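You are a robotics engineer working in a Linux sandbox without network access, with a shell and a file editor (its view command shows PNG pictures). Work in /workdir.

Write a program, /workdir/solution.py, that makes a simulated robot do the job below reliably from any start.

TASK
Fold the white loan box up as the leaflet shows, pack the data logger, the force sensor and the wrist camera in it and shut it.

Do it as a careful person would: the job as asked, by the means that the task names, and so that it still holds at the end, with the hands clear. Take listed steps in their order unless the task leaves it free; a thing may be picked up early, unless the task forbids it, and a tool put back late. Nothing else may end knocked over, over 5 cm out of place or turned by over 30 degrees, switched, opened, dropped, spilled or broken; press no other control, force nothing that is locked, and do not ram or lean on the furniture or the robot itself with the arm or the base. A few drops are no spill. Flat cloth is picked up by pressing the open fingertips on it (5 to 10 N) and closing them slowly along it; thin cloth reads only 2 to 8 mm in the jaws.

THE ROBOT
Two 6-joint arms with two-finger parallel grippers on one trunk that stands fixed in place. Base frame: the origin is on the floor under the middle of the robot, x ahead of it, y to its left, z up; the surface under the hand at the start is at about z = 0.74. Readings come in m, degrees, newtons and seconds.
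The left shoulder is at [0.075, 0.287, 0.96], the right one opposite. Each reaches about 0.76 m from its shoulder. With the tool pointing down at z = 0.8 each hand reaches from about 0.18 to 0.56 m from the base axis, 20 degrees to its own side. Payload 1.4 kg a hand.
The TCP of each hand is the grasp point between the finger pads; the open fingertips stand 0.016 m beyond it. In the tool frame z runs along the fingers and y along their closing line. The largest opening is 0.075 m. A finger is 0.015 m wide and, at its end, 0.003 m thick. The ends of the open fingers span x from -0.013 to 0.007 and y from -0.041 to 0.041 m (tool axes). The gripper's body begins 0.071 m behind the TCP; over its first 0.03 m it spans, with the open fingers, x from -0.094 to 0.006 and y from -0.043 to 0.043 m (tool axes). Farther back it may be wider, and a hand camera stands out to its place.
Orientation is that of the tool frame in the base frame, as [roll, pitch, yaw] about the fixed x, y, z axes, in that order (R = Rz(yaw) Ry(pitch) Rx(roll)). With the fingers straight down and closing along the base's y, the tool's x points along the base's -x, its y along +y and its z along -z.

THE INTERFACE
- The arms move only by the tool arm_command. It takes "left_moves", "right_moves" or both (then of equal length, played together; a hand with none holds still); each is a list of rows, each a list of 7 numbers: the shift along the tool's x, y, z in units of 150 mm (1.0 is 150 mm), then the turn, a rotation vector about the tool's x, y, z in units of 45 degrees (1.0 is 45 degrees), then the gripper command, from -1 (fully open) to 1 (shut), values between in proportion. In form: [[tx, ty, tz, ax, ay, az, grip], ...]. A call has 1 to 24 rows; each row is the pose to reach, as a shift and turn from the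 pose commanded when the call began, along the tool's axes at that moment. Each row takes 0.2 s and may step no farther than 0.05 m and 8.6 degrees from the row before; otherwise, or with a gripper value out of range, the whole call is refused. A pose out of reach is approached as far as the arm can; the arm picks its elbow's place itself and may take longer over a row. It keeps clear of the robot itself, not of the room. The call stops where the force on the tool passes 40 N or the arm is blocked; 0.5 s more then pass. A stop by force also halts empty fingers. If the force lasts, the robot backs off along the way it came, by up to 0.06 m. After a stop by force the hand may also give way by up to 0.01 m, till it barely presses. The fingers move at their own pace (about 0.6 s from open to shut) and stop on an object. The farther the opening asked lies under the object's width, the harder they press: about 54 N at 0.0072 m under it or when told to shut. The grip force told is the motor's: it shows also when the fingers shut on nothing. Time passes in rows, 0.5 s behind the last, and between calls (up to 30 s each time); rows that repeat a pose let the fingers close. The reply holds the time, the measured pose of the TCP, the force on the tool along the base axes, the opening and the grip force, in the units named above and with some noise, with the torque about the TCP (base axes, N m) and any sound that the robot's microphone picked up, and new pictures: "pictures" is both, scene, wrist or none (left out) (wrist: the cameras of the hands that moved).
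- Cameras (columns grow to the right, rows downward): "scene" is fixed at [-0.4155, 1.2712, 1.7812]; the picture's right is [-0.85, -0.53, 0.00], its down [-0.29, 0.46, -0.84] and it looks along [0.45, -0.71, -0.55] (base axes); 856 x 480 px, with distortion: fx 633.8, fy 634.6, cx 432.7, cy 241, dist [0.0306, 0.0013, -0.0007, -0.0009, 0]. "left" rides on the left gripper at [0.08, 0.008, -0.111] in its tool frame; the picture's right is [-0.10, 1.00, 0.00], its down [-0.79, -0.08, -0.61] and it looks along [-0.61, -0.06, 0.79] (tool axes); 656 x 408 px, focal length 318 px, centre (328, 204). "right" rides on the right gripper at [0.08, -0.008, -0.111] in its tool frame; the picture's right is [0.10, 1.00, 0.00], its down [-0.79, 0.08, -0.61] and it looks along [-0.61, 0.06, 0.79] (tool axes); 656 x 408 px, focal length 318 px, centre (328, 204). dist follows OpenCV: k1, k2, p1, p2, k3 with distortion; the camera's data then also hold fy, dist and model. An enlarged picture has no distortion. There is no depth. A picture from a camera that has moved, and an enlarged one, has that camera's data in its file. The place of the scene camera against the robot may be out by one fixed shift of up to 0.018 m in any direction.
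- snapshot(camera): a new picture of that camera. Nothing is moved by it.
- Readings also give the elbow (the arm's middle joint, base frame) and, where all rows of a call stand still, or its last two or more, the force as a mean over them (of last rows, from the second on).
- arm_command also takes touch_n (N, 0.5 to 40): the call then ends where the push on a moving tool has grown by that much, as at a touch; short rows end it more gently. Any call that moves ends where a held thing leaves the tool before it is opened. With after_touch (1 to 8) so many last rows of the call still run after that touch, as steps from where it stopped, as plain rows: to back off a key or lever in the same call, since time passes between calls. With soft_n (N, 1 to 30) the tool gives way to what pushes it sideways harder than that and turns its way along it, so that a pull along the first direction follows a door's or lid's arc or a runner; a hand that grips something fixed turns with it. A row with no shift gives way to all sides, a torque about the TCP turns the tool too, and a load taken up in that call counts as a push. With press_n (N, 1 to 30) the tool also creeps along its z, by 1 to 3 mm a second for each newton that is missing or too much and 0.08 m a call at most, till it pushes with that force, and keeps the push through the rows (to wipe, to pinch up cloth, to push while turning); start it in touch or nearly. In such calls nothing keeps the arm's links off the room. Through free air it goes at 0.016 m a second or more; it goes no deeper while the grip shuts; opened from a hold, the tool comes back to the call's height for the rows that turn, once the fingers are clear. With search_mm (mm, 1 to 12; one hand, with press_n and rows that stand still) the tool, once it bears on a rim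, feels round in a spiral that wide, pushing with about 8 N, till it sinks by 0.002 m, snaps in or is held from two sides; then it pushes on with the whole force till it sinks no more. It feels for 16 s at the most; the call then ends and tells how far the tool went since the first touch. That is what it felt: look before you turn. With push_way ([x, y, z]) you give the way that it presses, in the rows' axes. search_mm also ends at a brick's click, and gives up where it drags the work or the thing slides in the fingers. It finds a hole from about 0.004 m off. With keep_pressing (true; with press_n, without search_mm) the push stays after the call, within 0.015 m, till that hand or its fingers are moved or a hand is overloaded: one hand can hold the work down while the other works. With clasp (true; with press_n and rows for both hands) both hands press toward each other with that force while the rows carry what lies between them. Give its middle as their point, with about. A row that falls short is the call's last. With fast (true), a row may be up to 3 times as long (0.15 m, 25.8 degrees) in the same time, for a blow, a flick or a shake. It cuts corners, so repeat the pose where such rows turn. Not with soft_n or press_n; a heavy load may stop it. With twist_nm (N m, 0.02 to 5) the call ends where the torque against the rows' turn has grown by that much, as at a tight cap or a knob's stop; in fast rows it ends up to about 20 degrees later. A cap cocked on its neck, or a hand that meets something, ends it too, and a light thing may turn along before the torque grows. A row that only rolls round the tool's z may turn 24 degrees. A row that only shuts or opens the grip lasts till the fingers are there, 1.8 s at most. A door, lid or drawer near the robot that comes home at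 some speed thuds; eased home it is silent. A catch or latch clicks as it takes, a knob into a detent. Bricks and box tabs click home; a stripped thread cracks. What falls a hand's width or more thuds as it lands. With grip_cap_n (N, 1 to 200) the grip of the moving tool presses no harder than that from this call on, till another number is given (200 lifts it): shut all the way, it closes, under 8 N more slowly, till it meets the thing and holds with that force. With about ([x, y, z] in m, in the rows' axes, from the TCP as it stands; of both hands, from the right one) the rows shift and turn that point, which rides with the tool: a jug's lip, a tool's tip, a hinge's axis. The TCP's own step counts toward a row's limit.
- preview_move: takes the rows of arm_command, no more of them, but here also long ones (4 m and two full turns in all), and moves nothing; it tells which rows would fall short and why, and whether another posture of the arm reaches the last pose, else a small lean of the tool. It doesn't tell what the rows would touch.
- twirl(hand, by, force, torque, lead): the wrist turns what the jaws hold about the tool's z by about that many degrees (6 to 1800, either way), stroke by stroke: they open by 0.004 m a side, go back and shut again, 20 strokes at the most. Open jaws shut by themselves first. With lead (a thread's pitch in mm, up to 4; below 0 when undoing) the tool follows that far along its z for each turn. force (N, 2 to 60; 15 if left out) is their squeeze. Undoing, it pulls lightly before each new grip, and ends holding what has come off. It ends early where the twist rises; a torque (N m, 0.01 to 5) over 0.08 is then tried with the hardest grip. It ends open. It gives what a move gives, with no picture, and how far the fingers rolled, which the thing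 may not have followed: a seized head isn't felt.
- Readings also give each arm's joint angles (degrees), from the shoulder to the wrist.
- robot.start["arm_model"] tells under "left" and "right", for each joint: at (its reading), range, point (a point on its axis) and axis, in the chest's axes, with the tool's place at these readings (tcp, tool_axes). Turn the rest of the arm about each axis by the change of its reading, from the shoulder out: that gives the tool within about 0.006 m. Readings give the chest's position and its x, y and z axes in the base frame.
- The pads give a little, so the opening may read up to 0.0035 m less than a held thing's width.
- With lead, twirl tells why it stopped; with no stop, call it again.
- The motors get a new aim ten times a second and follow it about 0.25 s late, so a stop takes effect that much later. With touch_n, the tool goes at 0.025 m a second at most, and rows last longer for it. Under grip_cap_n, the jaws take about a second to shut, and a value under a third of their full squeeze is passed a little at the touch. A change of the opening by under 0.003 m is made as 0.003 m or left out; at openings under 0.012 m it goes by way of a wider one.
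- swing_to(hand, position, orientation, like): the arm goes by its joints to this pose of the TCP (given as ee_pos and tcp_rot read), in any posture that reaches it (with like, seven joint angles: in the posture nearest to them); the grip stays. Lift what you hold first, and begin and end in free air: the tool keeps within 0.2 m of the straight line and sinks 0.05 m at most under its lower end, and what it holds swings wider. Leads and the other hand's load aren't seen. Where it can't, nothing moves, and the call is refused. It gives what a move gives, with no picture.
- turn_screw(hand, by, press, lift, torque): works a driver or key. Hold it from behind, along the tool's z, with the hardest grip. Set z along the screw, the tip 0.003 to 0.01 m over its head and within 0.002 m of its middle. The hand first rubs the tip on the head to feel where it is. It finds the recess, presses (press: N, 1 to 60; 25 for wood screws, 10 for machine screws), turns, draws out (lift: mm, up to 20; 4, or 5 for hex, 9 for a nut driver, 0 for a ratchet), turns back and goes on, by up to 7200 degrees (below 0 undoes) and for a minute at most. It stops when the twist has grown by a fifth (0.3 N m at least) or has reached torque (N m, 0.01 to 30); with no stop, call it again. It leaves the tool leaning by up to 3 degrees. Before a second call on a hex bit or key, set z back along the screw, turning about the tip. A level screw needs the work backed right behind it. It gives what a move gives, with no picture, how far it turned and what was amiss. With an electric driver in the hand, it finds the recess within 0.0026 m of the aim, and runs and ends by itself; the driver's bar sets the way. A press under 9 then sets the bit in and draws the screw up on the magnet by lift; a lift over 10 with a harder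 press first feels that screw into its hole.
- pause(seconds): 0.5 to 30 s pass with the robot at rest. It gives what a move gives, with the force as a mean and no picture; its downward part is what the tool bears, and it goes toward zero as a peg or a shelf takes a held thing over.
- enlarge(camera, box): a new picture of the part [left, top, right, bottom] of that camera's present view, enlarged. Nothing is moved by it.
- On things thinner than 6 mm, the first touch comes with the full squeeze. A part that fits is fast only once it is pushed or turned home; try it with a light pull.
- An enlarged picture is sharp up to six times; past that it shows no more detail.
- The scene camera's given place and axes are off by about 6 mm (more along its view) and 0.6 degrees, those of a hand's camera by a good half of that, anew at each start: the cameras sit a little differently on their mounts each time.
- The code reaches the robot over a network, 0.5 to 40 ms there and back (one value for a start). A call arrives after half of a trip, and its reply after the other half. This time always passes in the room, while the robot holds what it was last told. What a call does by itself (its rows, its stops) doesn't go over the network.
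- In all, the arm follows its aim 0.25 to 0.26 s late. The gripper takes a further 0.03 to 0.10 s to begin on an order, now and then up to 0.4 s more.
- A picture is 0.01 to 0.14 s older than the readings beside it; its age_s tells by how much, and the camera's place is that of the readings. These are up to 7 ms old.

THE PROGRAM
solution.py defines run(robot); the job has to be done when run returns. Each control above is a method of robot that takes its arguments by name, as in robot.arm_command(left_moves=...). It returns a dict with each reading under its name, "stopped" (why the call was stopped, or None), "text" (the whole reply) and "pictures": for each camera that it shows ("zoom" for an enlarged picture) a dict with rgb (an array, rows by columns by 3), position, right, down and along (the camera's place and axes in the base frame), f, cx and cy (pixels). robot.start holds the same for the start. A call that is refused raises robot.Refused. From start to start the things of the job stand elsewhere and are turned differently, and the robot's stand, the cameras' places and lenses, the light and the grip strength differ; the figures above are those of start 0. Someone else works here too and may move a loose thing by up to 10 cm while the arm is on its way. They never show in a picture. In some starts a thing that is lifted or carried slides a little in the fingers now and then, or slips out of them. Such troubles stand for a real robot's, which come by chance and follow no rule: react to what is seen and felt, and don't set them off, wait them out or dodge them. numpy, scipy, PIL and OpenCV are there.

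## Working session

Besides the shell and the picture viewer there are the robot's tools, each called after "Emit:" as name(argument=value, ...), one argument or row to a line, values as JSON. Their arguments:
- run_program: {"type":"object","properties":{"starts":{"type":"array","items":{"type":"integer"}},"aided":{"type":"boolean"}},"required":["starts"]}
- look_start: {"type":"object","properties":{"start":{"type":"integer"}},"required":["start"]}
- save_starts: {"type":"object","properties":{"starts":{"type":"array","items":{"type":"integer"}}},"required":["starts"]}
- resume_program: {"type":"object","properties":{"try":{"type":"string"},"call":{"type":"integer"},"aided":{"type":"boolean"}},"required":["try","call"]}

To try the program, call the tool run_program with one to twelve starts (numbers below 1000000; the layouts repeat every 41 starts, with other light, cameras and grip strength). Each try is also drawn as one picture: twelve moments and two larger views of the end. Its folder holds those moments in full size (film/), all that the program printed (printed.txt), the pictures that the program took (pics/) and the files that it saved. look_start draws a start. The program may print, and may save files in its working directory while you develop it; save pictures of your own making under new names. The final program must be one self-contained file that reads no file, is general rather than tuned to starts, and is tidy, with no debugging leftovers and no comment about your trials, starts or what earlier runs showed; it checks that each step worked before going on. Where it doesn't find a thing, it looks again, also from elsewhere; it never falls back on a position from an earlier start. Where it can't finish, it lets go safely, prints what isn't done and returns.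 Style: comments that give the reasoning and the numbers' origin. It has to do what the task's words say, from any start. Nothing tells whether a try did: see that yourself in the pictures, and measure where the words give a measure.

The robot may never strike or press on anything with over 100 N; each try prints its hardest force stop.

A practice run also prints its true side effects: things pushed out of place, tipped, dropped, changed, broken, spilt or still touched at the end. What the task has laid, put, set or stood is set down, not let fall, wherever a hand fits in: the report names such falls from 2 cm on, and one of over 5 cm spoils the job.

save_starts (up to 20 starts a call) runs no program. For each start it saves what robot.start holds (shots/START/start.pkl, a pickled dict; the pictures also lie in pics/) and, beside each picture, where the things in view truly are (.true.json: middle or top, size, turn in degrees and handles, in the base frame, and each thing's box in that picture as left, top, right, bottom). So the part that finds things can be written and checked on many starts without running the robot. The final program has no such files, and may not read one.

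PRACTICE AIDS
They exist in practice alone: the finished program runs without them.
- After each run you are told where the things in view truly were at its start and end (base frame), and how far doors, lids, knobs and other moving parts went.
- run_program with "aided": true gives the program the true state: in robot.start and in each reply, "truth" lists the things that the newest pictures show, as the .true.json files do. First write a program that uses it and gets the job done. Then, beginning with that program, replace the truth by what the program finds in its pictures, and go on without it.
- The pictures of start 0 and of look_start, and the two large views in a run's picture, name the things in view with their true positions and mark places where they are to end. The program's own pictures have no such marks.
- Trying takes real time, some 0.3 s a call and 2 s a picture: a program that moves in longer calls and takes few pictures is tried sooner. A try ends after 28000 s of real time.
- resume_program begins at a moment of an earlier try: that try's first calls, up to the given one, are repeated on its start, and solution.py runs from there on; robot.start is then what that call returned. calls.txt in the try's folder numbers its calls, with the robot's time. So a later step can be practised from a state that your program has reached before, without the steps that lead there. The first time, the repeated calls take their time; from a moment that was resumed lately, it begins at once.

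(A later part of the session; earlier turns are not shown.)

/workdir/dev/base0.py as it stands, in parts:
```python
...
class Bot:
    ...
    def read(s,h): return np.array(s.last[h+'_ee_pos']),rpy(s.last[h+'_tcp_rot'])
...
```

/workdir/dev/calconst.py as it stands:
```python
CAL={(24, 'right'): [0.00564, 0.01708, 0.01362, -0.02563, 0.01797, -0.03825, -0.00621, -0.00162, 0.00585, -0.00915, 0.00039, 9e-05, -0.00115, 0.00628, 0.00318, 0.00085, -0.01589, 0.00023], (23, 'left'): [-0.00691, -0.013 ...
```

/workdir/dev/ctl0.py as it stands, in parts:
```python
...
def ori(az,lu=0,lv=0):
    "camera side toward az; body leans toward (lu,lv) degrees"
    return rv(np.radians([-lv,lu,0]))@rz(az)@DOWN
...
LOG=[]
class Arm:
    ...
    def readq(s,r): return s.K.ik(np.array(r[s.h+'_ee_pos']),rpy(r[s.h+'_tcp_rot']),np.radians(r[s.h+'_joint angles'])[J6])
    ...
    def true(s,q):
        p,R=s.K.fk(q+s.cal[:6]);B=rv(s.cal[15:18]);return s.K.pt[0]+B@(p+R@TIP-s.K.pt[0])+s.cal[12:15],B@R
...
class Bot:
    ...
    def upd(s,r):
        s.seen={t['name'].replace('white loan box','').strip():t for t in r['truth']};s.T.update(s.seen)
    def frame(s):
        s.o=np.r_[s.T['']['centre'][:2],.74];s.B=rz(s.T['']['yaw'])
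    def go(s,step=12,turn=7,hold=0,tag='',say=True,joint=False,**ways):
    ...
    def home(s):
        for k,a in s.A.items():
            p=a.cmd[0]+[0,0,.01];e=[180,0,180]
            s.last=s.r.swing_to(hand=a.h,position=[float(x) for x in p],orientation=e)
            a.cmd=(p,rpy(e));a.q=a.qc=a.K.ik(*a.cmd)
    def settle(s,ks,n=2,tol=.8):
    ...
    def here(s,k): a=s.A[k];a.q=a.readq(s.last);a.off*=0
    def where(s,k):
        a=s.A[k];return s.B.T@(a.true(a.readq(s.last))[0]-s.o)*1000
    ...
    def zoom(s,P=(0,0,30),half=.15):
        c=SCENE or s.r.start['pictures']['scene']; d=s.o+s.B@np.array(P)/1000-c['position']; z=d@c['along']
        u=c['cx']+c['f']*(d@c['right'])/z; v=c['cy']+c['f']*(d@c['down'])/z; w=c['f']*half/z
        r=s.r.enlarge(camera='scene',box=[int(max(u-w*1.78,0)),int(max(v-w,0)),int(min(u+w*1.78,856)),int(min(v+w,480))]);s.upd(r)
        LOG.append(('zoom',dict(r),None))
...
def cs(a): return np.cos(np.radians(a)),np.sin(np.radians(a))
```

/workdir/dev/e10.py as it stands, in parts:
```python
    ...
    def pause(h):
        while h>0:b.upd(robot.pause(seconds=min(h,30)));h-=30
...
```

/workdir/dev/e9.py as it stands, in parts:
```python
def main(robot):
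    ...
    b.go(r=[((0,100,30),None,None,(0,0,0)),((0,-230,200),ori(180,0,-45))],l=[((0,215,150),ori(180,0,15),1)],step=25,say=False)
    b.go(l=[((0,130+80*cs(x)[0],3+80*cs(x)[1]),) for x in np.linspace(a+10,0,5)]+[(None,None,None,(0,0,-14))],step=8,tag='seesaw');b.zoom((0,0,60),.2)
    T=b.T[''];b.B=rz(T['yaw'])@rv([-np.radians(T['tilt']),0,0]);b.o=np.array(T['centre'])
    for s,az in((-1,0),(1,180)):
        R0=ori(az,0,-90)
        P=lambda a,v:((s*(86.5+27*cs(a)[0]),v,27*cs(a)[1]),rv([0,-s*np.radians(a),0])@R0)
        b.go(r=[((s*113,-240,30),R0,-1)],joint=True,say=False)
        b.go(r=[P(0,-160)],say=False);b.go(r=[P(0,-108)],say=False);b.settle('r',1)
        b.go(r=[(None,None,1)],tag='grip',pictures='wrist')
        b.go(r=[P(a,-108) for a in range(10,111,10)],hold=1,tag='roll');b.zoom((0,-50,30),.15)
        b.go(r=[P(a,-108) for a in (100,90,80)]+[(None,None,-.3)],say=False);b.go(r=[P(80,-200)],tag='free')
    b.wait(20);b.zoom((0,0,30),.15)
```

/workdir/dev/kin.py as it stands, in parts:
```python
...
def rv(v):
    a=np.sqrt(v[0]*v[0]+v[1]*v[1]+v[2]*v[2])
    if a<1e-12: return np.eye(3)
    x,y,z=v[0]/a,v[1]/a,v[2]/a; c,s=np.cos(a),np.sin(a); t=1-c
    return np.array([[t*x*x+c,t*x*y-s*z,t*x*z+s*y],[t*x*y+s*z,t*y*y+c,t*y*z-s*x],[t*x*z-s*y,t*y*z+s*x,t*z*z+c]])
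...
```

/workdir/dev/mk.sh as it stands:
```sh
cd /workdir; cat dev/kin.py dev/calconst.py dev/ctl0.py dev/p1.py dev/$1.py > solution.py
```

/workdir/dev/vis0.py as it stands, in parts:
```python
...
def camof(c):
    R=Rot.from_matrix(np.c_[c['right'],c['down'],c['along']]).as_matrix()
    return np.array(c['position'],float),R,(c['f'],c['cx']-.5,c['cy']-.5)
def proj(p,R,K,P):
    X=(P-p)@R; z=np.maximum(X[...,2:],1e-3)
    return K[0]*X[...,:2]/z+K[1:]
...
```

Emit:
run_program(
  starts=[23],
  aided=true,
)

```text
start 23: the program ran to its end; ended at 76 s after 62 calls; force stops 0; side effects: loan box is still touched; picture: runs/027_start23/film.png
truly, at the start (base frame, m): white loan box middle [0.402, 0.118, 0.741], turned 7.0 degrees; data logger middle [0.292, -0.13, 0.75], turned -66.0 degrees; white loan box inside top [0.402, 0.12, 0.743], turned 7.0 degrees; force sensor middle [0.478, -0.267, 0.75], turned 37.0 degrees; wrist camera middle [0.465, -0.187, 0.75], turned -157.0 degrees; white loan box inner wall middle [0.421, -0.042, 0.741], turned to 0.0 degrees (shut 90.0, open 0.0); white loan box left side middle [0.292, 0.105, 0.741], turned to 0.0 degrees (shut 90.0, open 0.0); white loan box wall top middle [0.418, -0.015, 0.741], turned to -0.0 degrees (shut 90.0, open 0.0); white loan box left front ear middle [0.304, -0.001, 0.741], turned to -0.0 degrees (shut 90.0, open 0.0); white loan box left back ear middle [0.28, 0.21, 0.741], turned to 0.0 degrees (shut 90.0, open 0.0); white loan box front wall middle [0.415, 0.013, 0.741], turned to -0.0 degrees (shut 90.0, open 0.0); white loan box back wall middle [0.39, 0.224, 0.741], turned to -0.0 degrees (shut 90.0, open 0.0); white loan box left lid wing middle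 [0.278, 0.315, 0.741], turned to 0.0 degrees (shut 90.0, open 0.0); white loan box right front ear middle [0.525, 0.024, 0.741], turned to -0.0 degrees (shut 90.0, open 0.0); white loan box lid middle [0.378, 0.324, 0.741], turned to 0.0 degrees (shut 90.0, open 0.0); white loan box right side middle [0.513, 0.131, 0.741], turned to 0.0 degrees (shut 90.0, open 0.0)
truly, at the end (base frame, m): white loan box middle [0.395, 0.12, 0.741], turned 10.0 degrees; data logger middle [0.292, -0.13, 0.75], turned -66.0 degrees; white loan box inside top [0.395, 0.122, 0.743], turned 10.0 degrees; force sensor middle [0.478, -0.267, 0.75], turned 37.0 degrees; wrist camera middle [0.465, -0.187, 0.75], turned -157.0 degrees; white loan box front wall middle [0.414, 0.015, 0.742], turned to 0.1 degrees (shut 90.0, open 0.0); white loan box right side middle [0.505, 0.14, 0.742], turned to 0.1 degrees (shut 90.0, open 0.0); white loan box wall top middle [0.419, -0.012, 0.742], turned to -0.0 degrees (shut 90.0, open 0.0); white loan box right back ear middle [0.486, 0.244, 0.742], turned to 0.0 degrees (shut 90.0, open 0.0); white loan box inner wall middle [0.424, -0.039, 0.742], turned to -0.0 degrees (shut 90.0, open 0.0); white loan box left front ear middle [0.305, -0.006, 0.742], turned to 0.0 degrees (shut 90.0, open 0.0); white loan box right front ear middle [0.524, 0.034, 0.742], turned to 0.0 degrees (shut 90.0, open 0.0); white loan box left side middle [0.286, 0.1, 0.742], turned to 0.1 degrees (shut 90.0, open 0.0); white loan box back wall middle [0.376, 0.225, 0.742], turned to 0.0 degrees (shut 90.0, open 0.0); white loan box right lid wing middle [0.457, 0.345, 0.742], turned to 0.0 degrees (shut 90.0, open 0.0); white loan box lid middle [0.358, 0.324, 0.742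], turned to -0.0 degrees (shut 90.0, open 0.0)
truly, parts that move: white loan box inner wall turns from 90 (shut) to 0 (open) degrees: 0 at the start, 0 to 0 on the way, -0 at the end; white loan box left side turns from 90 (shut) to 0 (open) degrees: 0 at the start, 0 to 5.5 on the way, 0.1 at the end; white loan box wall top turns from 90 (shut) to 0 (open) degrees: -0 at the start, -0 to -0 on the way, -0 at the end; white loan box left front ear turns from 90 (shut) to 0 (open) degrees: -0 at the start, -0 to -0 on the way, 0 at the end; white loan box left back ear turns from 90 (shut) to 0 (open) degrees: 0 at the start, 0 to 0 on the way, 0 at the end; white loan box front wall turns from 90 (shut) to 0 (open) degrees: -0 at the start, -0 to 0.1 on the way, 0.1 at the end; white loan box back wall turns from 90 (shut) to 0 (open) degrees: -0 at the start, -0 to -0 on the way, 0 at the end; white loan box left lid wing turns from 90 (shut) to 0 (open) degrees: 0 at the start, 0 to 0 on the way, 0 at the end
press t8 r[ -6.9 -65.7 -3.5] e[-6.9 -3.7 -5.5] F[ 0.8 -1.3 21.2] | box[0.1 1. 1. ] 7/0
 [3 -2 F1,6 a0] [2 -1 F4,3 a0] [2 -1 F3,3 a0] [-6 6 F2,0 a1] -> 0.7
 [4 -2 F1,8 a1] [2 -1 F5,2 a1] [-3 -0 F4,-2 a1] [-5 6 F5,0 a6] [-30 16 F2,0 a0] -> 0.5
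 [1 -2 F1,5 a0] [0 -1 F2,3 a0] [-0 -1 F3,1 a0] [-23 10 F1,0 a0] -> 0.1
 [5 -2 F1,6 a0] [5 -1 F3,3 a0] [-2 1 F2,-1 a0] [-22 13 F3,1 a0] -> 0.1
 [-0 3 F-1,6 a0] [-3 4 F3,4 a0] [-3 4 F3,2 a0] [-26 7 F3,0 a0] -> 0.0
 [4 -0 F2,6 a0] [2 0 F3,2 a0] [-0 1 F3,0 a0] [-11 4 F6,1 a3] -> 1.0
 [6 -1 F1,5 a1] [3 -1 F2,3 a1] [3 0 F3,2 a1] [-6 12 F4,3 a0] -> 0.1
IK fail  l [106.3  40.   79.1] [ 18.4  72.7  24.3  95.9  84.4 -59.2]
halted
```

```bash
cd /workdir && cat > dev/p1.py <<'EOF'
Z=np.array([0,0,1.])
def flift(b,k,H,e,L,az,names,AS,N,T,kk=1.,lean=8,hold=0,off=37.5,g=-1):
    H=np.array(H,float);e=np.array(e,float);ax=np.cross(e,Z);hand=b.A[k].h
    ang=lambda:sum(b.T[p]['now'] for p in names)
    def W(a,out=0,z=0,F=None):
        Q=rv(ax*np.radians(a*kk-lean));c,s=cs(a)
        return (H+(L+out)*(c*e+s*Z)+z*Z-Q@e*off,Q@ori(az),g,F)
    def rad(a): w=b.where(k)+rv(ax*np.radians(a*kk-lean))@e*off-H;return np.hypot(w@e,w[2])-L,w[2]
    def st(a): F=b.B.T@b.last[hand+'_contact_force'];return ' [%.0f %.1f F%.0f,%.0f a%.0f]'%(*rad(a),F@e,F[2],ang())
    b.go(**{k:[W(0,9,40)]},step=25,say=False);b.go(**{k:[W(0,9,10)]},say=False);b.settle(k,1)
    b.go(**{k:[W(0,7,-2)]},step=4,say=False);t=st(0);b.here(k)
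    for F in(-4.5*e-2*Z,-4.5*e+Z,-4.5*e+2*Z,-4*e-6*Z,-4.5*e+Z,-N*e-6*Z):
        b.go(**{k:[(None,None,None,F)]},say=False);w=b.where(k);b.here(k)
    t+=st(0);r0,z0=rad(0);best=''
    for AA in AS:
        b.go(**{k:[W(a,r0,z0+1,-N*(cs(a)[0]*e+cs(a)[1]*Z)+T*(.3+a/50)*(cs(a)[0]*Z-cs(a)[1]*e)) for a in AA]},step=12,say=False)
        if ang()<AA[-1]/2-1.5:break
        best=st(AA[-1])
    else: b.upd(b.r.pause(seconds=hold or .5))
    b.go(**{k:[W(AA[-1],20,10,(0,0,0))]},step=8,say=False);print('N',N,'lean',lean,'az',az,t,best,'->',ang());b.frame()
    return ang()
EOF
cat > dev/e11.py <<'EOF'
def main(robot):
    b=Bot(robot,23);b.home()
    RH=ori(180,-10,-35)
    b.go(l=[((0,120,150),ori(90),-1)],r=[((0,-62,100),RH,1)],step=30,say=False)
    b.go(r=[((0,-62,15),)],step=20,say=False)
    b.go(r=[((0,-62,2),),(None,None,None,(0,0,-18))],step=4,tag='press')
    s,n=-1,'left side'
    for N,lean,az,off,g in((2,8,90,37.5,-1),(3.5,8,90,37.5,-1),(5,8,90,37.5,-1),(7,8,90,37.5,-1),(3.5,0,90,37.5,-1),(3.5,16,90,37.5,-1),(5,16,90,37.5,-1),(3.5,-8,90,-3,1),(3.5,8,90,-3,1),(3.5,16,90,-3,1),(5,16,90,-3,1),(4,8,135,-5,1)):
        if flift(b,'l',(s*86.5,40,0),(s,0,0),49.2,az,[n],[(a,) for a in(3,6,9,12,15,19,23,27,32,37,43,50)],N,1.8,1,lean,5,off,g)>5:break
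    b.zoom()
EOF
sh dev/mk.sh e11
```

```text
(no output)
```

Emit:
run_program(
  starts=[23],
  aided=true,
)

```text
start 23: the program ran to its end; ended at 162 s after 170 calls; force stops 0; side effects: loan box is still touched; picture: runs/028_start23/film.png
truly, at the start (base frame, m): white loan box middle [0.402, 0.118, 0.741], turned 7.0 degrees; data logger middle [0.292, -0.13, 0.75], turned -66.0 degrees; white loan box inside top [0.402, 0.12, 0.743], turned 7.0 degrees; force sensor middle [0.478, -0.267, 0.75], turned 37.0 degrees; wrist camera middle [0.465, -0.187, 0.75], turned -157.0 degrees; white loan box inner wall middle [0.421, -0.042, 0.741], turned to 0.0 degrees (shut 90.0, open 0.0); white loan box left side middle [0.292, 0.105, 0.741], turned to 0.0 degrees (shut 90.0, open 0.0); white loan box wall top middle [0.418, -0.015, 0.741], turned to -0.0 degrees (shut 90.0, open 0.0); white loan box left front ear middle [0.304, -0.001, 0.741], turned to -0.0 degrees (shut 90.0, open 0.0); white loan box left back ear middle [0.28, 0.21, 0.741], turned to 0.0 degrees (shut 90.0, open 0.0); white loan box front wall middle [0.415, 0.013, 0.741], turned to -0.0 degrees (shut 90.0, open 0.0); white loan box back wall middle [0.39, 0.224, 0.741], turned to -0.0 degrees (shut 90.0, open 0.0); white loan box left lid wing middle [0.278, 0.315, 0.741], turned to 0.0 degrees (shut 90.0, open 0.0); white loan box right front ear middle [0.525, 0.024, 0.741], turned to -0.0 degrees (shut 90.0, open 0.0); white loan box lid middle [0.378, 0.324, 0.741], turned to 0.0 degrees (shut 90.0, open 0.0); white loan box right side middle [0.513, 0.131, 0.741], turned to 0.0 degrees (shut 90.0, open 0.0)
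truly, at the end (base frame, m): white loan box middle [0.42, 0.12, 0.741], turned -3.0 degrees; data logger middle [0.292, -0.13, 0.75], turned -66.0 degrees; white loan box inside top [0.42, 0.122, 0.743], turned -3.0 degrees; force sensor middle [0.478, -0.267, 0.75], turned 37.0 degrees; wrist camera middle [0.465, -0.187, 0.75], turned -157.0 degrees; white loan box front wall middle [0.414, 0.014, 0.742], turned to 0.0 degrees (shut 90.0, open 0.0); white loan box wall top middle [0.413, -0.014, 0.742], turned to -0.0 degrees (shut 90.0, open 0.0); white loan box left side middle [0.309, 0.126, 0.741], turned to -0.0 degrees (shut 90.0, open 0.0); white loan box inner wall middle [0.412, -0.041, 0.742], turned to -0.0 degrees (shut 90.0, open 0.0); white loan box left back ear middle [0.314, 0.231, 0.742], turned to 0.0 degrees (shut 90.0, open 0.0); white loan box left front ear middle [0.303, 0.019, 0.742], turned to 0.0 degrees (shut 90.0, open 0.0); white loan box right front ear middle [0.525, 0.007, 0.742], turned to 0.0 degrees (shut 90.0, open 0.0); white loan box right side middle [0.531, 0.115, 0.742], turned to 0.0 degrees (shut 90.0, open 0.0); white loan box back wall middle [0.425, 0.226, 0.741], turned to -0.0 degrees (shut 90.0, open 0.0); white loan box left lid wing middle [0.33, 0.336, 0.742], turned to 0.0 degrees (shut 90.0, open 0.0); white loan box right back ear middle [0.536, 0.22, 0.742], turned to 0.0 degrees (shut 90.0, open 0.0)
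truly, parts that move: white loan box inner wall turns from 90 (shut) to 0 (open) degrees: 0 at the start, 0 to 0 on the way, -0 at the end; white loan box left side turns from 90 (shut) to 0 (open) degrees: 0 at the start, 0 to 9 on the way, -0 at the end; white loan box wall top turns from 90 (shut) to 0 (open) degrees: -0 at the start, -0 to -0 on the way, -0 at the end; white loan box left front ear turns from 90 (shut) to 0 (open) degrees: -0 at the start, -0 to -0 on the way, 0 at the end; white loan box left back ear turns from 90 (shut) to 0 (open) degrees: 0 at the start, 0 to 0 on the way, 0 at the end; white loan box front wall turns from 90 (shut) to 0 (open) degrees: -0 at the start, -0 to -0 on the way, 0 at the end; white loan box back wall turns from 90 (shut) to 0 (open) degrees: -0 at the start, -0.1 to -0 on the way, -0 at the end; white loan box left lid wing turns from 90 (shut) to 0 (open) degrees: 0 at the start, 0 to 0 on the way, 0 at the end
press t8 r[ -7.3 -65.8 -3.2] e[-7.3 -3.8 -5.2] F[ 0.5 -1.7 20.6] | box[0.1 1. 1. ] 7/0
N 2 lean 8 az 90  [6 -2.1 F1,6 a0] [-3 -0.4 F1,4 a0]  [-4 3.0 F2,0 a1] -> 1.0
N 3.5 lean 8 az 90  [6 -1.9 F1,7 a1] [-3 -0.0 F4,3 a1]  [-5 4.0 F5,-1 a7] -> 0.5
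N 5 lean 8 az 90  [6 -1.7 F0,6 a0] [-3 -0.2 F4,5 a0]  [-7 5.4 F6,-1 a8] -> 0.3
N 7 lean 8 az 90  [7 -2.0 F1,6 a0] [-3 -0.1 F6,0 a0]  [-12 7.5 F7,-2 a9] -> 0.0
N 3.5 lean 0 az 90  [7 0.6 F4,8 a0] [-2 0.1 F3,4 a0]  [-13 5.3 F2,0 a1] -> 0.8
N 3.5 lean 16 az 90  [6 -1.2 F2,7 a1] [-2 0.6 F2,6 a0]  [-3 2.1 F5,0 a3] -> 1.2
N 5 lean 16 az 90  [8 -1.5 F1,7 a1] [-2 1.3 F3,1 a1]  [-6 4.5 F6,-0 a5] -> 0.8
N 3.5 lean -8 az 90  [5 -2.1 F2,5 a1] [-1 -2.2 F2,6 a1]  [-3 2.5 F5,1 a4] -> 0.9
N 3.5 lean 8 az 90  [7 -1.6 F2,8 a1] [-3 -0.8 F2,4 a0]  [-5 2.5 F5,-1 a4] -> 0.7
N 3.5 lean 16 az 90  [5 -0.4 F1,8 a1] [-3 0.6 F2,3 a0]  [-4 1.4 F5,0 a0] -> 0.0
N 5 lean 16 az 90  [4 -0.4 F2,7 a0] [-4 0.8 F4,1 a0]  [-22 8.7 F1,0 a0] -> 0.0
N 4 lean 8 az 135  [2 -0.6 F3,6 a0] [-0 -0.3 F4,3 a0]  [-19 5.9 F1,1 a0] -> 0.0
```

```bash
cd /workdir && python3 - <<'EOF'
s=open('dev/p1.py').read()
s=s.replace("for F in(-4.5*e-2*Z,-4.5*e+Z,-4.5*e+2*Z,-4*e-6*Z,-4.5*e+Z,-N*e-6*Z):","for F in(-4.5*e-2*Z,-4.5*e+Z,-4.5*e+Z,-1.5*e-12*Z,-1.5*e-12*Z,-N*e-8*Z,-N*e-3*Z):")
s=s.replace("w=b.where(k);b.here(k)\n","w=b.where(k);b.here(k)\n        if F[2]==-8:t+=st(0)\n")
s=s.replace("best=st(AA[-1])","best=best[-24:]+st(AA[-1])")
open('dev/p1.py','w').write(s)
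s=open('dev/e11.py').read()
a=s.index("((2,8");e=s.index(":\n",a)
s=s[:a]+"((3.5,8,90,37.5,-1),(5,8,90,37.5,-1),(2.5,8,90,37.5,-1),(4,14,90,37.5,-1),(4,-8,90,-3,1),(4,0,90,-3,1),(4,10,90,-3,1))"+s[e:]
s=s.replace("N,1.8,1,lean","N,1.8,.6,lean").replace("-18))","-25))")
open('dev/e11.py','w').write(s)
EOF
sh dev/mk.sh e11
```

```text
(no output)
```

Emit:
run_program(
  starts=[23],
  aided=true,
)

```text
start 23: the program ran to its end; ended at 108 s after 112 calls; force stops 0; side effects: loan box is still touched; picture: runs/029_start23/film.png
truly, at the start (base frame, m): white loan box middle [0.402, 0.118, 0.741], turned 7.0 degrees; data logger middle [0.292, -0.13, 0.75], turned -66.0 degrees; white loan box inside top [0.402, 0.12, 0.743], turned 7.0 degrees; force sensor middle [0.478, -0.267, 0.75], turned 37.0 degrees; wrist camera middle [0.465, -0.187, 0.75], turned -157.0 degrees; white loan box inner wall middle [0.421, -0.042, 0.741], turned to 0.0 degrees (shut 90.0, open 0.0); white loan box left side middle [0.292, 0.105, 0.741], turned to 0.0 degrees (shut 90.0, open 0.0); white loan box wall top middle [0.418, -0.015, 0.741], turned to -0.0 degrees (shut 90.0, open 0.0); white loan box left front ear middle [0.304, -0.001, 0.741], turned to -0.0 degrees (shut 90.0, open 0.0); white loan box left back ear middle [0.28, 0.21, 0.741], turned to 0.0 degrees (shut 90.0, open 0.0); white loan box front wall middle [0.415, 0.013, 0.741], turned to -0.0 degrees (shut 90.0, open 0.0); white loan box back wall middle [0.39, 0.224, 0.741], turned to -0.0 degrees (shut 90.0, open 0.0); white loan box left lid wing middle [0.278, 0.315, 0.741], turned to 0.0 degrees (shut 90.0, open 0.0); white loan box right front ear middle [0.525, 0.024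, 0.741], turned to -0.0 degrees (shut 90.0, open 0.0); white loan box lid middle [0.378, 0.324, 0.741], turned to 0.0 degrees (shut 90.0, open 0.0); white loan box right side middle [0.513, 0.131, 0.741], turned to 0.0 degrees (shut 90.0, open 0.0)
truly, at the end (base frame, m): white loan box middle [0.403, 0.119, 0.741], turned 6.0 degrees; data logger middle [0.292, -0.13, 0.75], turned -66.0 degrees; white loan box inside top [0.403, 0.121, 0.743], turned 6.0 degrees; force sensor middle [0.478, -0.267, 0.75], turned 37.0 degrees; wrist camera middle [0.465, -0.187, 0.75], turned -157.0 degrees; white loan box front wall middle [0.414, 0.014, 0.742], turned to 0.0 degrees (shut 90.0, open 0.0); white loan box wall top middle [0.417, -0.014, 0.742], turned to -0.0 degrees (shut 90.0, open 0.0); white loan box left side middle [0.293, 0.108, 0.741], turned to -0.0 degrees (shut 90.0, open 0.0); white loan box inner wall middle [0.42, -0.041, 0.742], turned to -0.0 degrees (shut 90.0, open 0.0); white loan box left back ear middle [0.282, 0.213, 0.742], turned to 0.0 degrees (shut 90.0, open 0.0); white loan box left front ear middle [0.304, 0.001, 0.742], turned to 0.0 degrees (shut 90.0, open 0.0); white loan box right front ear middle [0.525, 0.024, 0.742], turned to 0.0 degrees (shut 90.0, open 0.0); white loan box right side middle [0.514, 0.131, 0.741], turned to 0.0 degrees (shut 90.0, open 0.0); white loan box back wall middle [0.392, 0.225, 0.741], turned to -0.0 degrees (shut 90.0, open 0.0); white loan box left lid wing middle [0.281, 0.318, 0.742], turned to 0.0 degrees (shut 90.0, open 0.0); white loan box right back ear middle [0.503, 0.236, 0.742], turned to -0.0 degrees (shut 90.0, open 0.0)
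truly, parts that move: white loan box inner wall turns from 90 (shut) to 0 (open) degrees: 0 at the start, 0 to 0 on the way, -0 at the end; white loan box left side turns from 90 (shut) to 0 (open) degrees: 0 at the start, 0 to 8.4 on the way, -0 at the end; white loan box wall top turns from 90 (shut) to 0 (open) degrees: -0 at the start, -0 to -0 on the way, -0 at the end; white loan box left front ear turns from 90 (shut) to 0 (open) degrees: -0 at the start, -0 to -0 on the way, 0 at the end; white loan box left back ear turns from 90 (shut) to 0 (open) degrees: 0 at the start, 0 to 0 on the way, 0 at the end; white loan box front wall turns from 90 (shut) to 0 (open) degrees: -0 at the start, -0 to -0 on the way, 0 at the end; white loan box back wall turns from 90 (shut) to 0 (open) degrees: -0 at the start, -0 to -0 on the way, -0 at the end; white loan box left lid wing turns from 90 (shut) to 0 (open) degrees: 0 at the start, 0 to 0 on the way, 0 at the end
press t9 r[-11.3 -67.5 -9.9] e[-11.3 -5.5 -11.9] F[ 1.1 -1.5 27. ] | box[0.1 1. 1. ] 7/0
N 3.5 lean 8 az 90  [5 -1.8 F-0,6 a0] [-3 -0.6 F2,8 a0] [-3 -0.2 F3,4 a0]  [-4 2.2 F5,-2 a4] -> 0.6
N 5 lean 8 az 90  [6 -2.1 F0,8 a1] [-3 -0.4 F3,9 a0] [-4 -0.1 F5,4 a0] -0 a5] [-4 4.2 F6,-2 a7] [-4 5.5 F6,-1 a8] -> 0.2
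N 2.5 lean 8 az 90  [6 -1.8 F0,6 a0] [-1 -0.9 F1,7 a0] [-2 -0.4 F2,4 a0]  [-2 1.5 F4,-1 a4] -> 1.0
N 4 lean 14 az 90  [8 -1.7 F1,9 a1] [-1 -0.3 F3,10 a0] [-2 0.4 F5,5 a0]  [-3 2.0 F5,-1 a4] [-3 3.8 F5,-1 a6] -> 0.7
N 4 lean -8 az 90  [4 -2.5 F2,6 a1] [-2 -2.9 F4,7 a1] [-2 -2.7 F3,5 a1] ,1 a2] [-2 1.2 F6,-1 a4] [-3 3.0 F6,-1 a6] -> 0.5
N 4 lean 0 az 90  [6 -2.3 F1,8 a0] [-3 -2.0 F3,8 a0] [-3 -1.6 F4,3 a0] -1 a5] [-4 4.5 F6,-0 a8] [-4 5.9 F5,-1 a8] -> 0.2
N 4 lean 10 az 90  [6 -1.3 F3,10 a0] [-18 2.0 F4,8 a0] [-19 2.5 F4,5 a0]  [-36 11.8 F1,0 a0] -> 0.0
```

```bash
cd /workdir
python3 - <<'EOF'
import json,glob,pickle,numpy as np
T=pickle.load(open('dev/trueposes.pkl','rb'))
names=set()
for i in range(41):
    d={}
    for f in glob.glob('shots/%d/**/*.true.json'%i,recursive=True):
        j=json.load(open(f));j=j if isinstance(j,list) else j.get('things',j)
        for t in j: d[t['name']]=t
    names|=set(n for n in d if 'loan box' not in n)
    if i==0: print({k:v for k,v in d.items() if 'loan box' not in k or k=='white loan box'})
print(names)
EOF
cat dev/rect.py; cat dev/vis0.py
```

```text
{'white loan box': {'name': 'white loan box', 'centre': [0.365, 0.086, 0.741], 'size': [0.173, 0.163, 0.003], 'yaw': -8.0, 'tilt': 0, 'foot_top_z': [0.74, 0.743], 'box': [244, 56, 405, 195]}, 'data logger': {'name': 'data logger', 'centre': [0.431, -0.354, 0.75], 'size': [0.072, 0.044, 0.02], 'yaw': 45.0, 'tilt': 0, 'foot_top_z': [0.74, 0.76], 'box': [0, 210, 47, 252]}, 'force sensor': {'name': 'force sensor', 'centre': [0.475, -0.188, 0.75], 'size': [0.052, 0.052, 0.02], 'yaw': -117.0, 'tilt': 0, 'foot_top_z': [0.74, 0.76], 'box': [123, 217, 166, 250]}, 'wrist camera': {'name': 'wrist camera', 'centre': [0.233, -0.109, 0.75], 'size': [0.042, 0.042, 0.021], 'yaw': 72.0, 'tilt': 0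, 'foot_top_z': [0.74, 0.761], 'box': [62, 10, 129, 69]}}
{'wrist camera', 'leaflet', 'data logger', 'force sensor'}
import json,pickle,numpy as np,cv2
poses=pickle.load(open('/workdir/dev/trueposes.pkl','rb'))
def rect(f,s,k=3,u=(-150,150),v=(-200,340),z=0.743):
    c=json.load(open(f+'.json')); im=cv2.imread(f+'.png'); o,a=poses[s]
    V,U=np.meshgrid(np.arange(v[0],v[1],1/k)/1000,np.arange(u[0],u[1],1/k)/1000)
    P=np.stack([o[0]+np.cos(a)*U-np.sin(a)*V,o[1]+np.sin(a)*U+np.cos(a)*V,0*U+z],-1)-c['position']
    d=P@c['along'];x=c['cx']+c['f']*(P@c['right'])/d;y=c['cy']+c['f']*(P@c['down'])/d
    return cv2.remap(im,x.astype('f4'),y.astype('f4'),cv2.INTER_CUBIC)
if __name__=='__main__':
    im=rect('/workdir/runs/004_start3/pics/006_zoom',3)
    cv2.imwrite('/tmp/m.png',im)
import cv2
from scipy.ndimage import map_coordinates
HALF=np.array([(0,-182.6),(30.3,-182.6),(31.8,-185.6),(63.7,-185.6),(65,-182.6),(81,-182.6),(84,-131.6),(88,-131.4),(88,-84),(89.8,-84),(89.8,-136.8),(124,-136.8),(133.8,-117.2),(133.8,-79),(135.7,-79),(135.7,78.5),(134,78.5),(134,114.8),(124.5,134.2),(90,134.2),(90,80),(87,80),(87,130.7),(83.2,131),(84,136.8),(96.5,142.8),(106.3,152.2),(115.3,165.5),(123.7,182),(123.8,261.4),(83.5,276.3),(83.2,283.3),(77.8,283.3),(65.8,324.3),(0,324.3)])/1000
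def outline(step=.006):
    P=[];N=[]
    slot=np.array([(29.4,-76.4),(29.4,-71.9),(65.8,-71.9),(65.8,-76.4),(29.4,-76.4)])/1000
    for C in (HALF,):
        for a,b in zip(C[:-1],C[1:]):
            L=np.linalg.norm(b-a)
            if L<.01 or (.086<a[0]<.091 and .086<b[0]<.091): continue
            n=int(L/step); d=(b-a)/L
            for k in range(n):
                p=a+(b-a)*(k+.5)/n
                for sg in(1,-1): P.append([sg*p[0],p[1],.0028]);N.append([sg*d[1],-d[0],0])
    return np.array(P),np.array(N)
OP,ON=outline()
def camof(c):
    R=Rot.from_matrix(np.c_[c['right'],c['down'],c['along']]).as_matrix()
    return np.array(c['position'],float),R,(c['f'],c['cx']-.5,c['cy']-.5)
def proj(p,R,K,P):
    X=(P-p)@R; z=np.maximum(X[...,2:],1e-3)
    return K[0]*X[...,:2]/z+K[1:]
def samp(im,uv): return map_coordinates(im,[uv[...,1],uv[...,0]],order=1,mode='constant',cval=np.nan)
def fit_flat(rgb,p,R,K,o,yaw,coarse=True):
    B=rv([0,0,yaw]);P=OP@B.T+[o[0],o[1],.74];N=ON@B.T
    f=cv2.GaussianBlur(rgb.astype('f4'),(0,0),.8);red=f[...,0]
    green=((f[...,1]>f[...,0]*1.12)&(f[...,1]>45)).astype('f4'); white=((f.min(2)>120)&(f.min(2)>.8*f.max(2))&(green==0)).astype('f4')
    if coarse:
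        g=cv2.GaussianBlur(green,(0,0),2);w=cv2.GaussianBlur(white,(0,0),2);best=-1e9
        piv=p+R@[0,0,.137]
        for a in np.arange(-8,8.1,1.6):
          for b in np.arange(-8,8.1,1.6):
            for c in np.arange(-8,8.1,2):
                Q=rv(R@np.radians([a,b,c]));p1=piv+Q@(p-piv)
                i=proj(p1,Q@R,K,P-.006*N);e=proj(p1,Q@R,K,P+.008*N)
                s=np.nansum(samp(w,i)*samp(g,e))
                if s>best:best=s;bb=(p1,Q@R)
        p,R=bb
    for rng in(14,10,7,4,3,3):
        uv=proj(p,R,K,P);T=proj(p,R,K,P+.001*np.cross(N,[0,0,1]))-uv;n=np.c_[T[:,1],-T[:,0]];n/=np.linalg.norm(n,axis=1)[:,None]+1e-12
        n*=np.sign(np.sum(n*(proj(p,R,K,P+.001*N)-uv),1))[:,None]
        t=np.arange(-rng-1,rng+1.1,.5);S=uv[:,None]+t[None,:,None]*n[:,None]
        G=np.nan_to_num((samp(red,S-n[:,None])-samp(red,S+n[:,None]))*samp(white,S-3*n[:,None])*np.maximum(samp(green,S+4*n[:,None]),samp(green,S+8*n[:,None])))
        k=G[:,1:-1].argmax(1)+1;r=np.arange(len(k));ok=G[r,k]>20
        d=t[k]+.25*(G[r,k+1]-G[r,k-1])/(2*G[r,k]-G[r,k-1]-G[r,k+1]+1e-6);tg=uv+n*d[:,None]
        if ok.sum()<20: return None
        for it in range(4):
            def res(x): return np.sum((proj(p+x[:3],rv(x[3:])@R,K,P[ok])-tg[ok])*n[ok],1)
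            e=res(np.zeros(6));J=np.array([(res(np.eye(6)[j]*1e-5)-e)/1e-5 for j in range(6)]).T
            w=1/(1+(e/(rng/5))**2);H=J.T@(J*w[:,None])+np.diag([1e3]*3+[50]*3)
            x=-np.linalg.solve(H,J.T@(w*e));p=p+x[:3];R=rv(x[3:])@R
    return p,R,(np.abs(e)<1).sum(),np.median(np.abs(e)),H
```

```bash
cd /workdir && cat > dev/plan_view.py <<'EOF'
import json,glob,pickle,numpy as np,cv2
T=pickle.load(open('dev/trueposes.pkl','rb'))
exec(open('dev/kin.py').read());exec(open('dev/vis0.py').read())
tiles=[];LAY=[]
S=200
for i in range(41):
    d={}
    for f in glob.glob('shots/%d/**/*.true.json'%i,recursive=True):
        j=json.load(open(f));j=j if isinstance(j,list) else j.get('things',j)
        for t in j: d[t['name']]=t
    LAY.append(d)
    c=pickle.load(open('shots/%d/start.pkl'%i,'rb'))['pictures']['scene']
    p,R,K=camof(c)
    Y,X=np.meshgrid(.75-np.arange(int(1.3*S))/S,.95-np.arange(int(.9*S))/S)
    uv=proj(p,R,K,np.stack([X,Y,0*X+.74],-1)).astype('f4')
    im=cv2.remap(np.ascontiguousarray(c['rgb'][...,::-1]),uv[...,0],uv[...,1],cv2.INTER_LINEAR)
    px=lambda P:np.int32(np.c_[(.75-P[:,1])*S,(.95-P[:,0])*S])
    def box(t,col):
        a=np.radians(t['yaw']);B=np.array([[np.cos(a),-np.sin(a)],[np.sin(a),np.cos(a)]])
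        cv2.polylines(im,[px(np.array([(1,1),(1,-1),(-1,-1),(-1,1)])*np.array(t['size'][:2])/2@B.T+t['centre'][:2])],True,col)
    for n,col in(('leaflet',(0,255,255)),('data logger',(255,0,0)),('force sensor',(0,0,255)),('wrist camera',(255,0,255))):
        if n in d: box(d[n],col)
    for y in(-.3,.3):cv2.circle(im,tuple(int(v) for v in px(np.array([[.06,y]]))[0]),3,(0,128,255),-1)
    cv2.circle(im,tuple(int(v) for v in px(np.array([[.35,0]]))[0]),2,(0,0,255),-1)
    cv2.putText(im,str(i),(2,12),0,.45,(0,255,255));tiles.append(im)
pickle.dump(LAY,open('dev/lay.pkl','wb'))
tiles.append(0*im)
cv2.imwrite('/tmp/m.png',np.vstack([np.hstack(tiles[r*6:r*6+6]) for r in range(7)]))
EOF
python3 dev/plan_view.py
```

```text
(no output)
```

View /tmp/m.png

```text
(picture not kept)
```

```bash
cd /workdir && cat > dev/e12.py <<'EOF'
import cv2
def main(robot):
    b=Bot(robot,23);b.home()
    c=robot.start['pictures']['scene'];P=np.array([-20,200,130.]);d=b.B.T@(b.o+b.B@P/1000-c['position']);d/=np.linalg.norm(d)
    z=-Z+d*d[2];z/=np.linalg.norm(z);out=[]
    for nm,y,g in(('side',-d,1),('front',np.cross(z,-d),1),('front',np.cross(z,-d),-1)):
        R=np.c_[np.cross(y,z),y,z]
        b.go(l=[(P,R,g)],joint=True,step=30,hold=3)
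        a=b.A['l'];p,R=a.true(a.readq(b.last))
        b.zoom(P-z*110,.16);k=LOG[-1][1]['pictures']['zoom']
        A,B=np.meshgrid(np.arange(-130,130,.5),np.arange(-240,30,.5))
        X=p+A[...,None]*R[:,0 if nm=='side' else 1]/1000+B[...,None]*R[:,2]/1000-k['position']
        D=X@k['along'];out.append(cv2.remap(k['rgb'][...,::-1].copy(),(k['cx']+k['f']*(X@k['right'])/D).astype('f4'),(k['cy']+k['f']*(X@k['down'])/D).astype('f4'),cv2.INTER_CUBIC))
    im=np.hstack(out);im=(255*(im/255)**.6).astype('u1');cv2.imwrite('hand_raw.png',im)
    im[::40,::3]=(0,255,255);im[::3,20::40]=(0,255,255);cv2.imwrite('hand.png',im)
EOF
sh dev/mk.sh e12
```

```text
(no output)
```

Emit:
run_program(
  starts=[23],
  aided=true,
)

```text
start 23: the program ran to its end; ended at 2 s after 2 calls; force stops 0; side effects: none; picture: runs/030_start23/film.png
truly, at the start (base frame, m): white loan box middle [0.402, 0.118, 0.741], turned 7.0 degrees; data logger middle [0.292, -0.13, 0.75], turned -66.0 degrees; white loan box inside top [0.402, 0.12, 0.743], turned 7.0 degrees; force sensor middle [0.478, -0.267, 0.75], turned 37.0 degrees; wrist camera middle [0.465, -0.187, 0.75], turned -157.0 degrees; white loan box inner wall middle [0.421, -0.042, 0.741], turned to 0.0 degrees (shut 90.0, open 0.0); white loan box left side middle [0.292, 0.105, 0.741], turned to 0.0 degrees (shut 90.0, open 0.0); white loan box wall top middle [0.418, -0.015, 0.741], turned to -0.0 degrees (shut 90.0, open 0.0); white loan box left front ear middle [0.304, -0.001, 0.741], turned to -0.0 degrees (shut 90.0, open 0.0); white loan box left back ear middle [0.28, 0.21, 0.741], turned to 0.0 degrees (shut 90.0, open 0.0); white loan box front wall middle [0.415, 0.013, 0.741],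 turned to -0.0 degrees (shut 90.0, open 0.0); white loan box back wall middle [0.39, 0.224, 0.741], turned to -0.0 degrees (shut 90.0, open 0.0); white loan box left lid wing middle [0.278, 0.315, 0.741], turned to 0.0 degrees (shut 90.0, open 0.0); white loan box right front ear middle [0.525, 0.024, 0.741], turned to -0.0 degrees (shut 90.0, open 0.0); white loan box lid middle [0.378, 0.324, 0.741], turned to 0.0 degrees (shut 90.0, open 0.0); white loan box right side middle [0.513, 0.131, 0.741], turned to 0.0 degrees (shut 90.0, open 0.0)
truly, at the end (base frame, m): white loan box middle [0.402, 0.118, 0.741], turned 7.0 degrees; data logger middle [0.292, -0.13, 0.75], turned -66.0 degrees; white loan box inside top [0.402, 0.12, 0.743], turned 7.0 degrees; force sensor middle [0.478, -0.267, 0.75], turned 37.0 degrees; wrist camera middle [0.465, -0.187, 0.75], turned -157.0 degrees; white loan box inner wall middle [0.421, -0.042, 0.741], turned to 0.0 degrees (shut 90.0, open 0.0); white loan box left side middle [0.292, 0.105, 0.741], turned to 0.0 degrees (shut 90.0, open 0.0); white loan box wall top middle [0.418, -0.015, 0.741], turned to -0.0 degrees (shut 90.0, open 0.0); white loan box left front ear middle [0.304, -0.001, 0.741], turned to -0.0 degrees (shut 90.0, open 0.0); white loan box left back ear middle [0.28, 0.21, 0.741], turned to 0.0 degrees (shut 90.0, open 0.0); white loan box front wall middle [0.415, 0.013, 0.741], turned to -0.0 degrees (shut 90.0, open 0.0); white loan box back wall middle [0.39, 0.224, 0.741], turned to -0.0 degrees (shut 90.0, open 0.0); white loan box left lid wing middle [0.278, 0.315, 0.741], turned to 0.0 degrees (shut 90.0, open 0.0); white loan box right front ear middle [0.525, 0.024, 0.741], turned to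 -0.0 degrees (shut 90.0, open 0.0); white loan box lid middle [0.378, 0.324, 0.741], turned to 0.0 degrees (shut 90.0, open 0.0); white loan box right side middle [0.513, 0.131, 0.741], turned to 0.0 degrees (shut 90.0, open 0.0)
truly, parts that move: white loan box inner wall turns from 90 (shut) to 0 (open) degrees: 0 at the start, 0 to 0 on the way, 0 at the end; white loan box left side turns from 90 (shut) to 0 (open) degrees: 0 at the start, 0 to 0 on the way, 0 at the end; white loan box wall top turns from 90 (shut) to 0 (open) degrees: -0 at the start, -0 to -0 on the way, -0 at the end; white loan box left front ear turns from 90 (shut) to 0 (open) degrees: -0 at the start, -0 to -0 on the way, -0 at the end; white loan box left back ear turns from 90 (shut) to 0 (open) degrees: 0 at the start, 0 to 0 on the way, 0 at the end; white loan box front wall turns from 90 (shut) to 0 (open) degrees: -0 at the start, -0 to -0 on the way, -0 at the end; white loan box back wall turns from 90 (shut) to 0 (open) degrees: -0 at the start, -0 to -0 on the way, -0 at the end; white loan box left lid wing turns from 90 (shut) to 0 (open) degrees: 0 at the start, 0 to 0 on the way, 0 at the end
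IK fail  l [-124.6   34.4  235.2] [35.  19.3 80.3 90.1 96.6 45.6]
halted
```

```bash
cd /workdir && sed -i 's/z=-Z+d\*d\[2\];z\/=np.linalg.norm(z)/z=np.array([.8,0,-1]);z-=d*(d@z);z\/=np.linalg.norm(z)/; s/P=np.array(\[-20,200,130.\])/P=np.array([60,200,90.])/' dev/e12.py && sh dev/mk.sh e12
```

```text
(no output)
```

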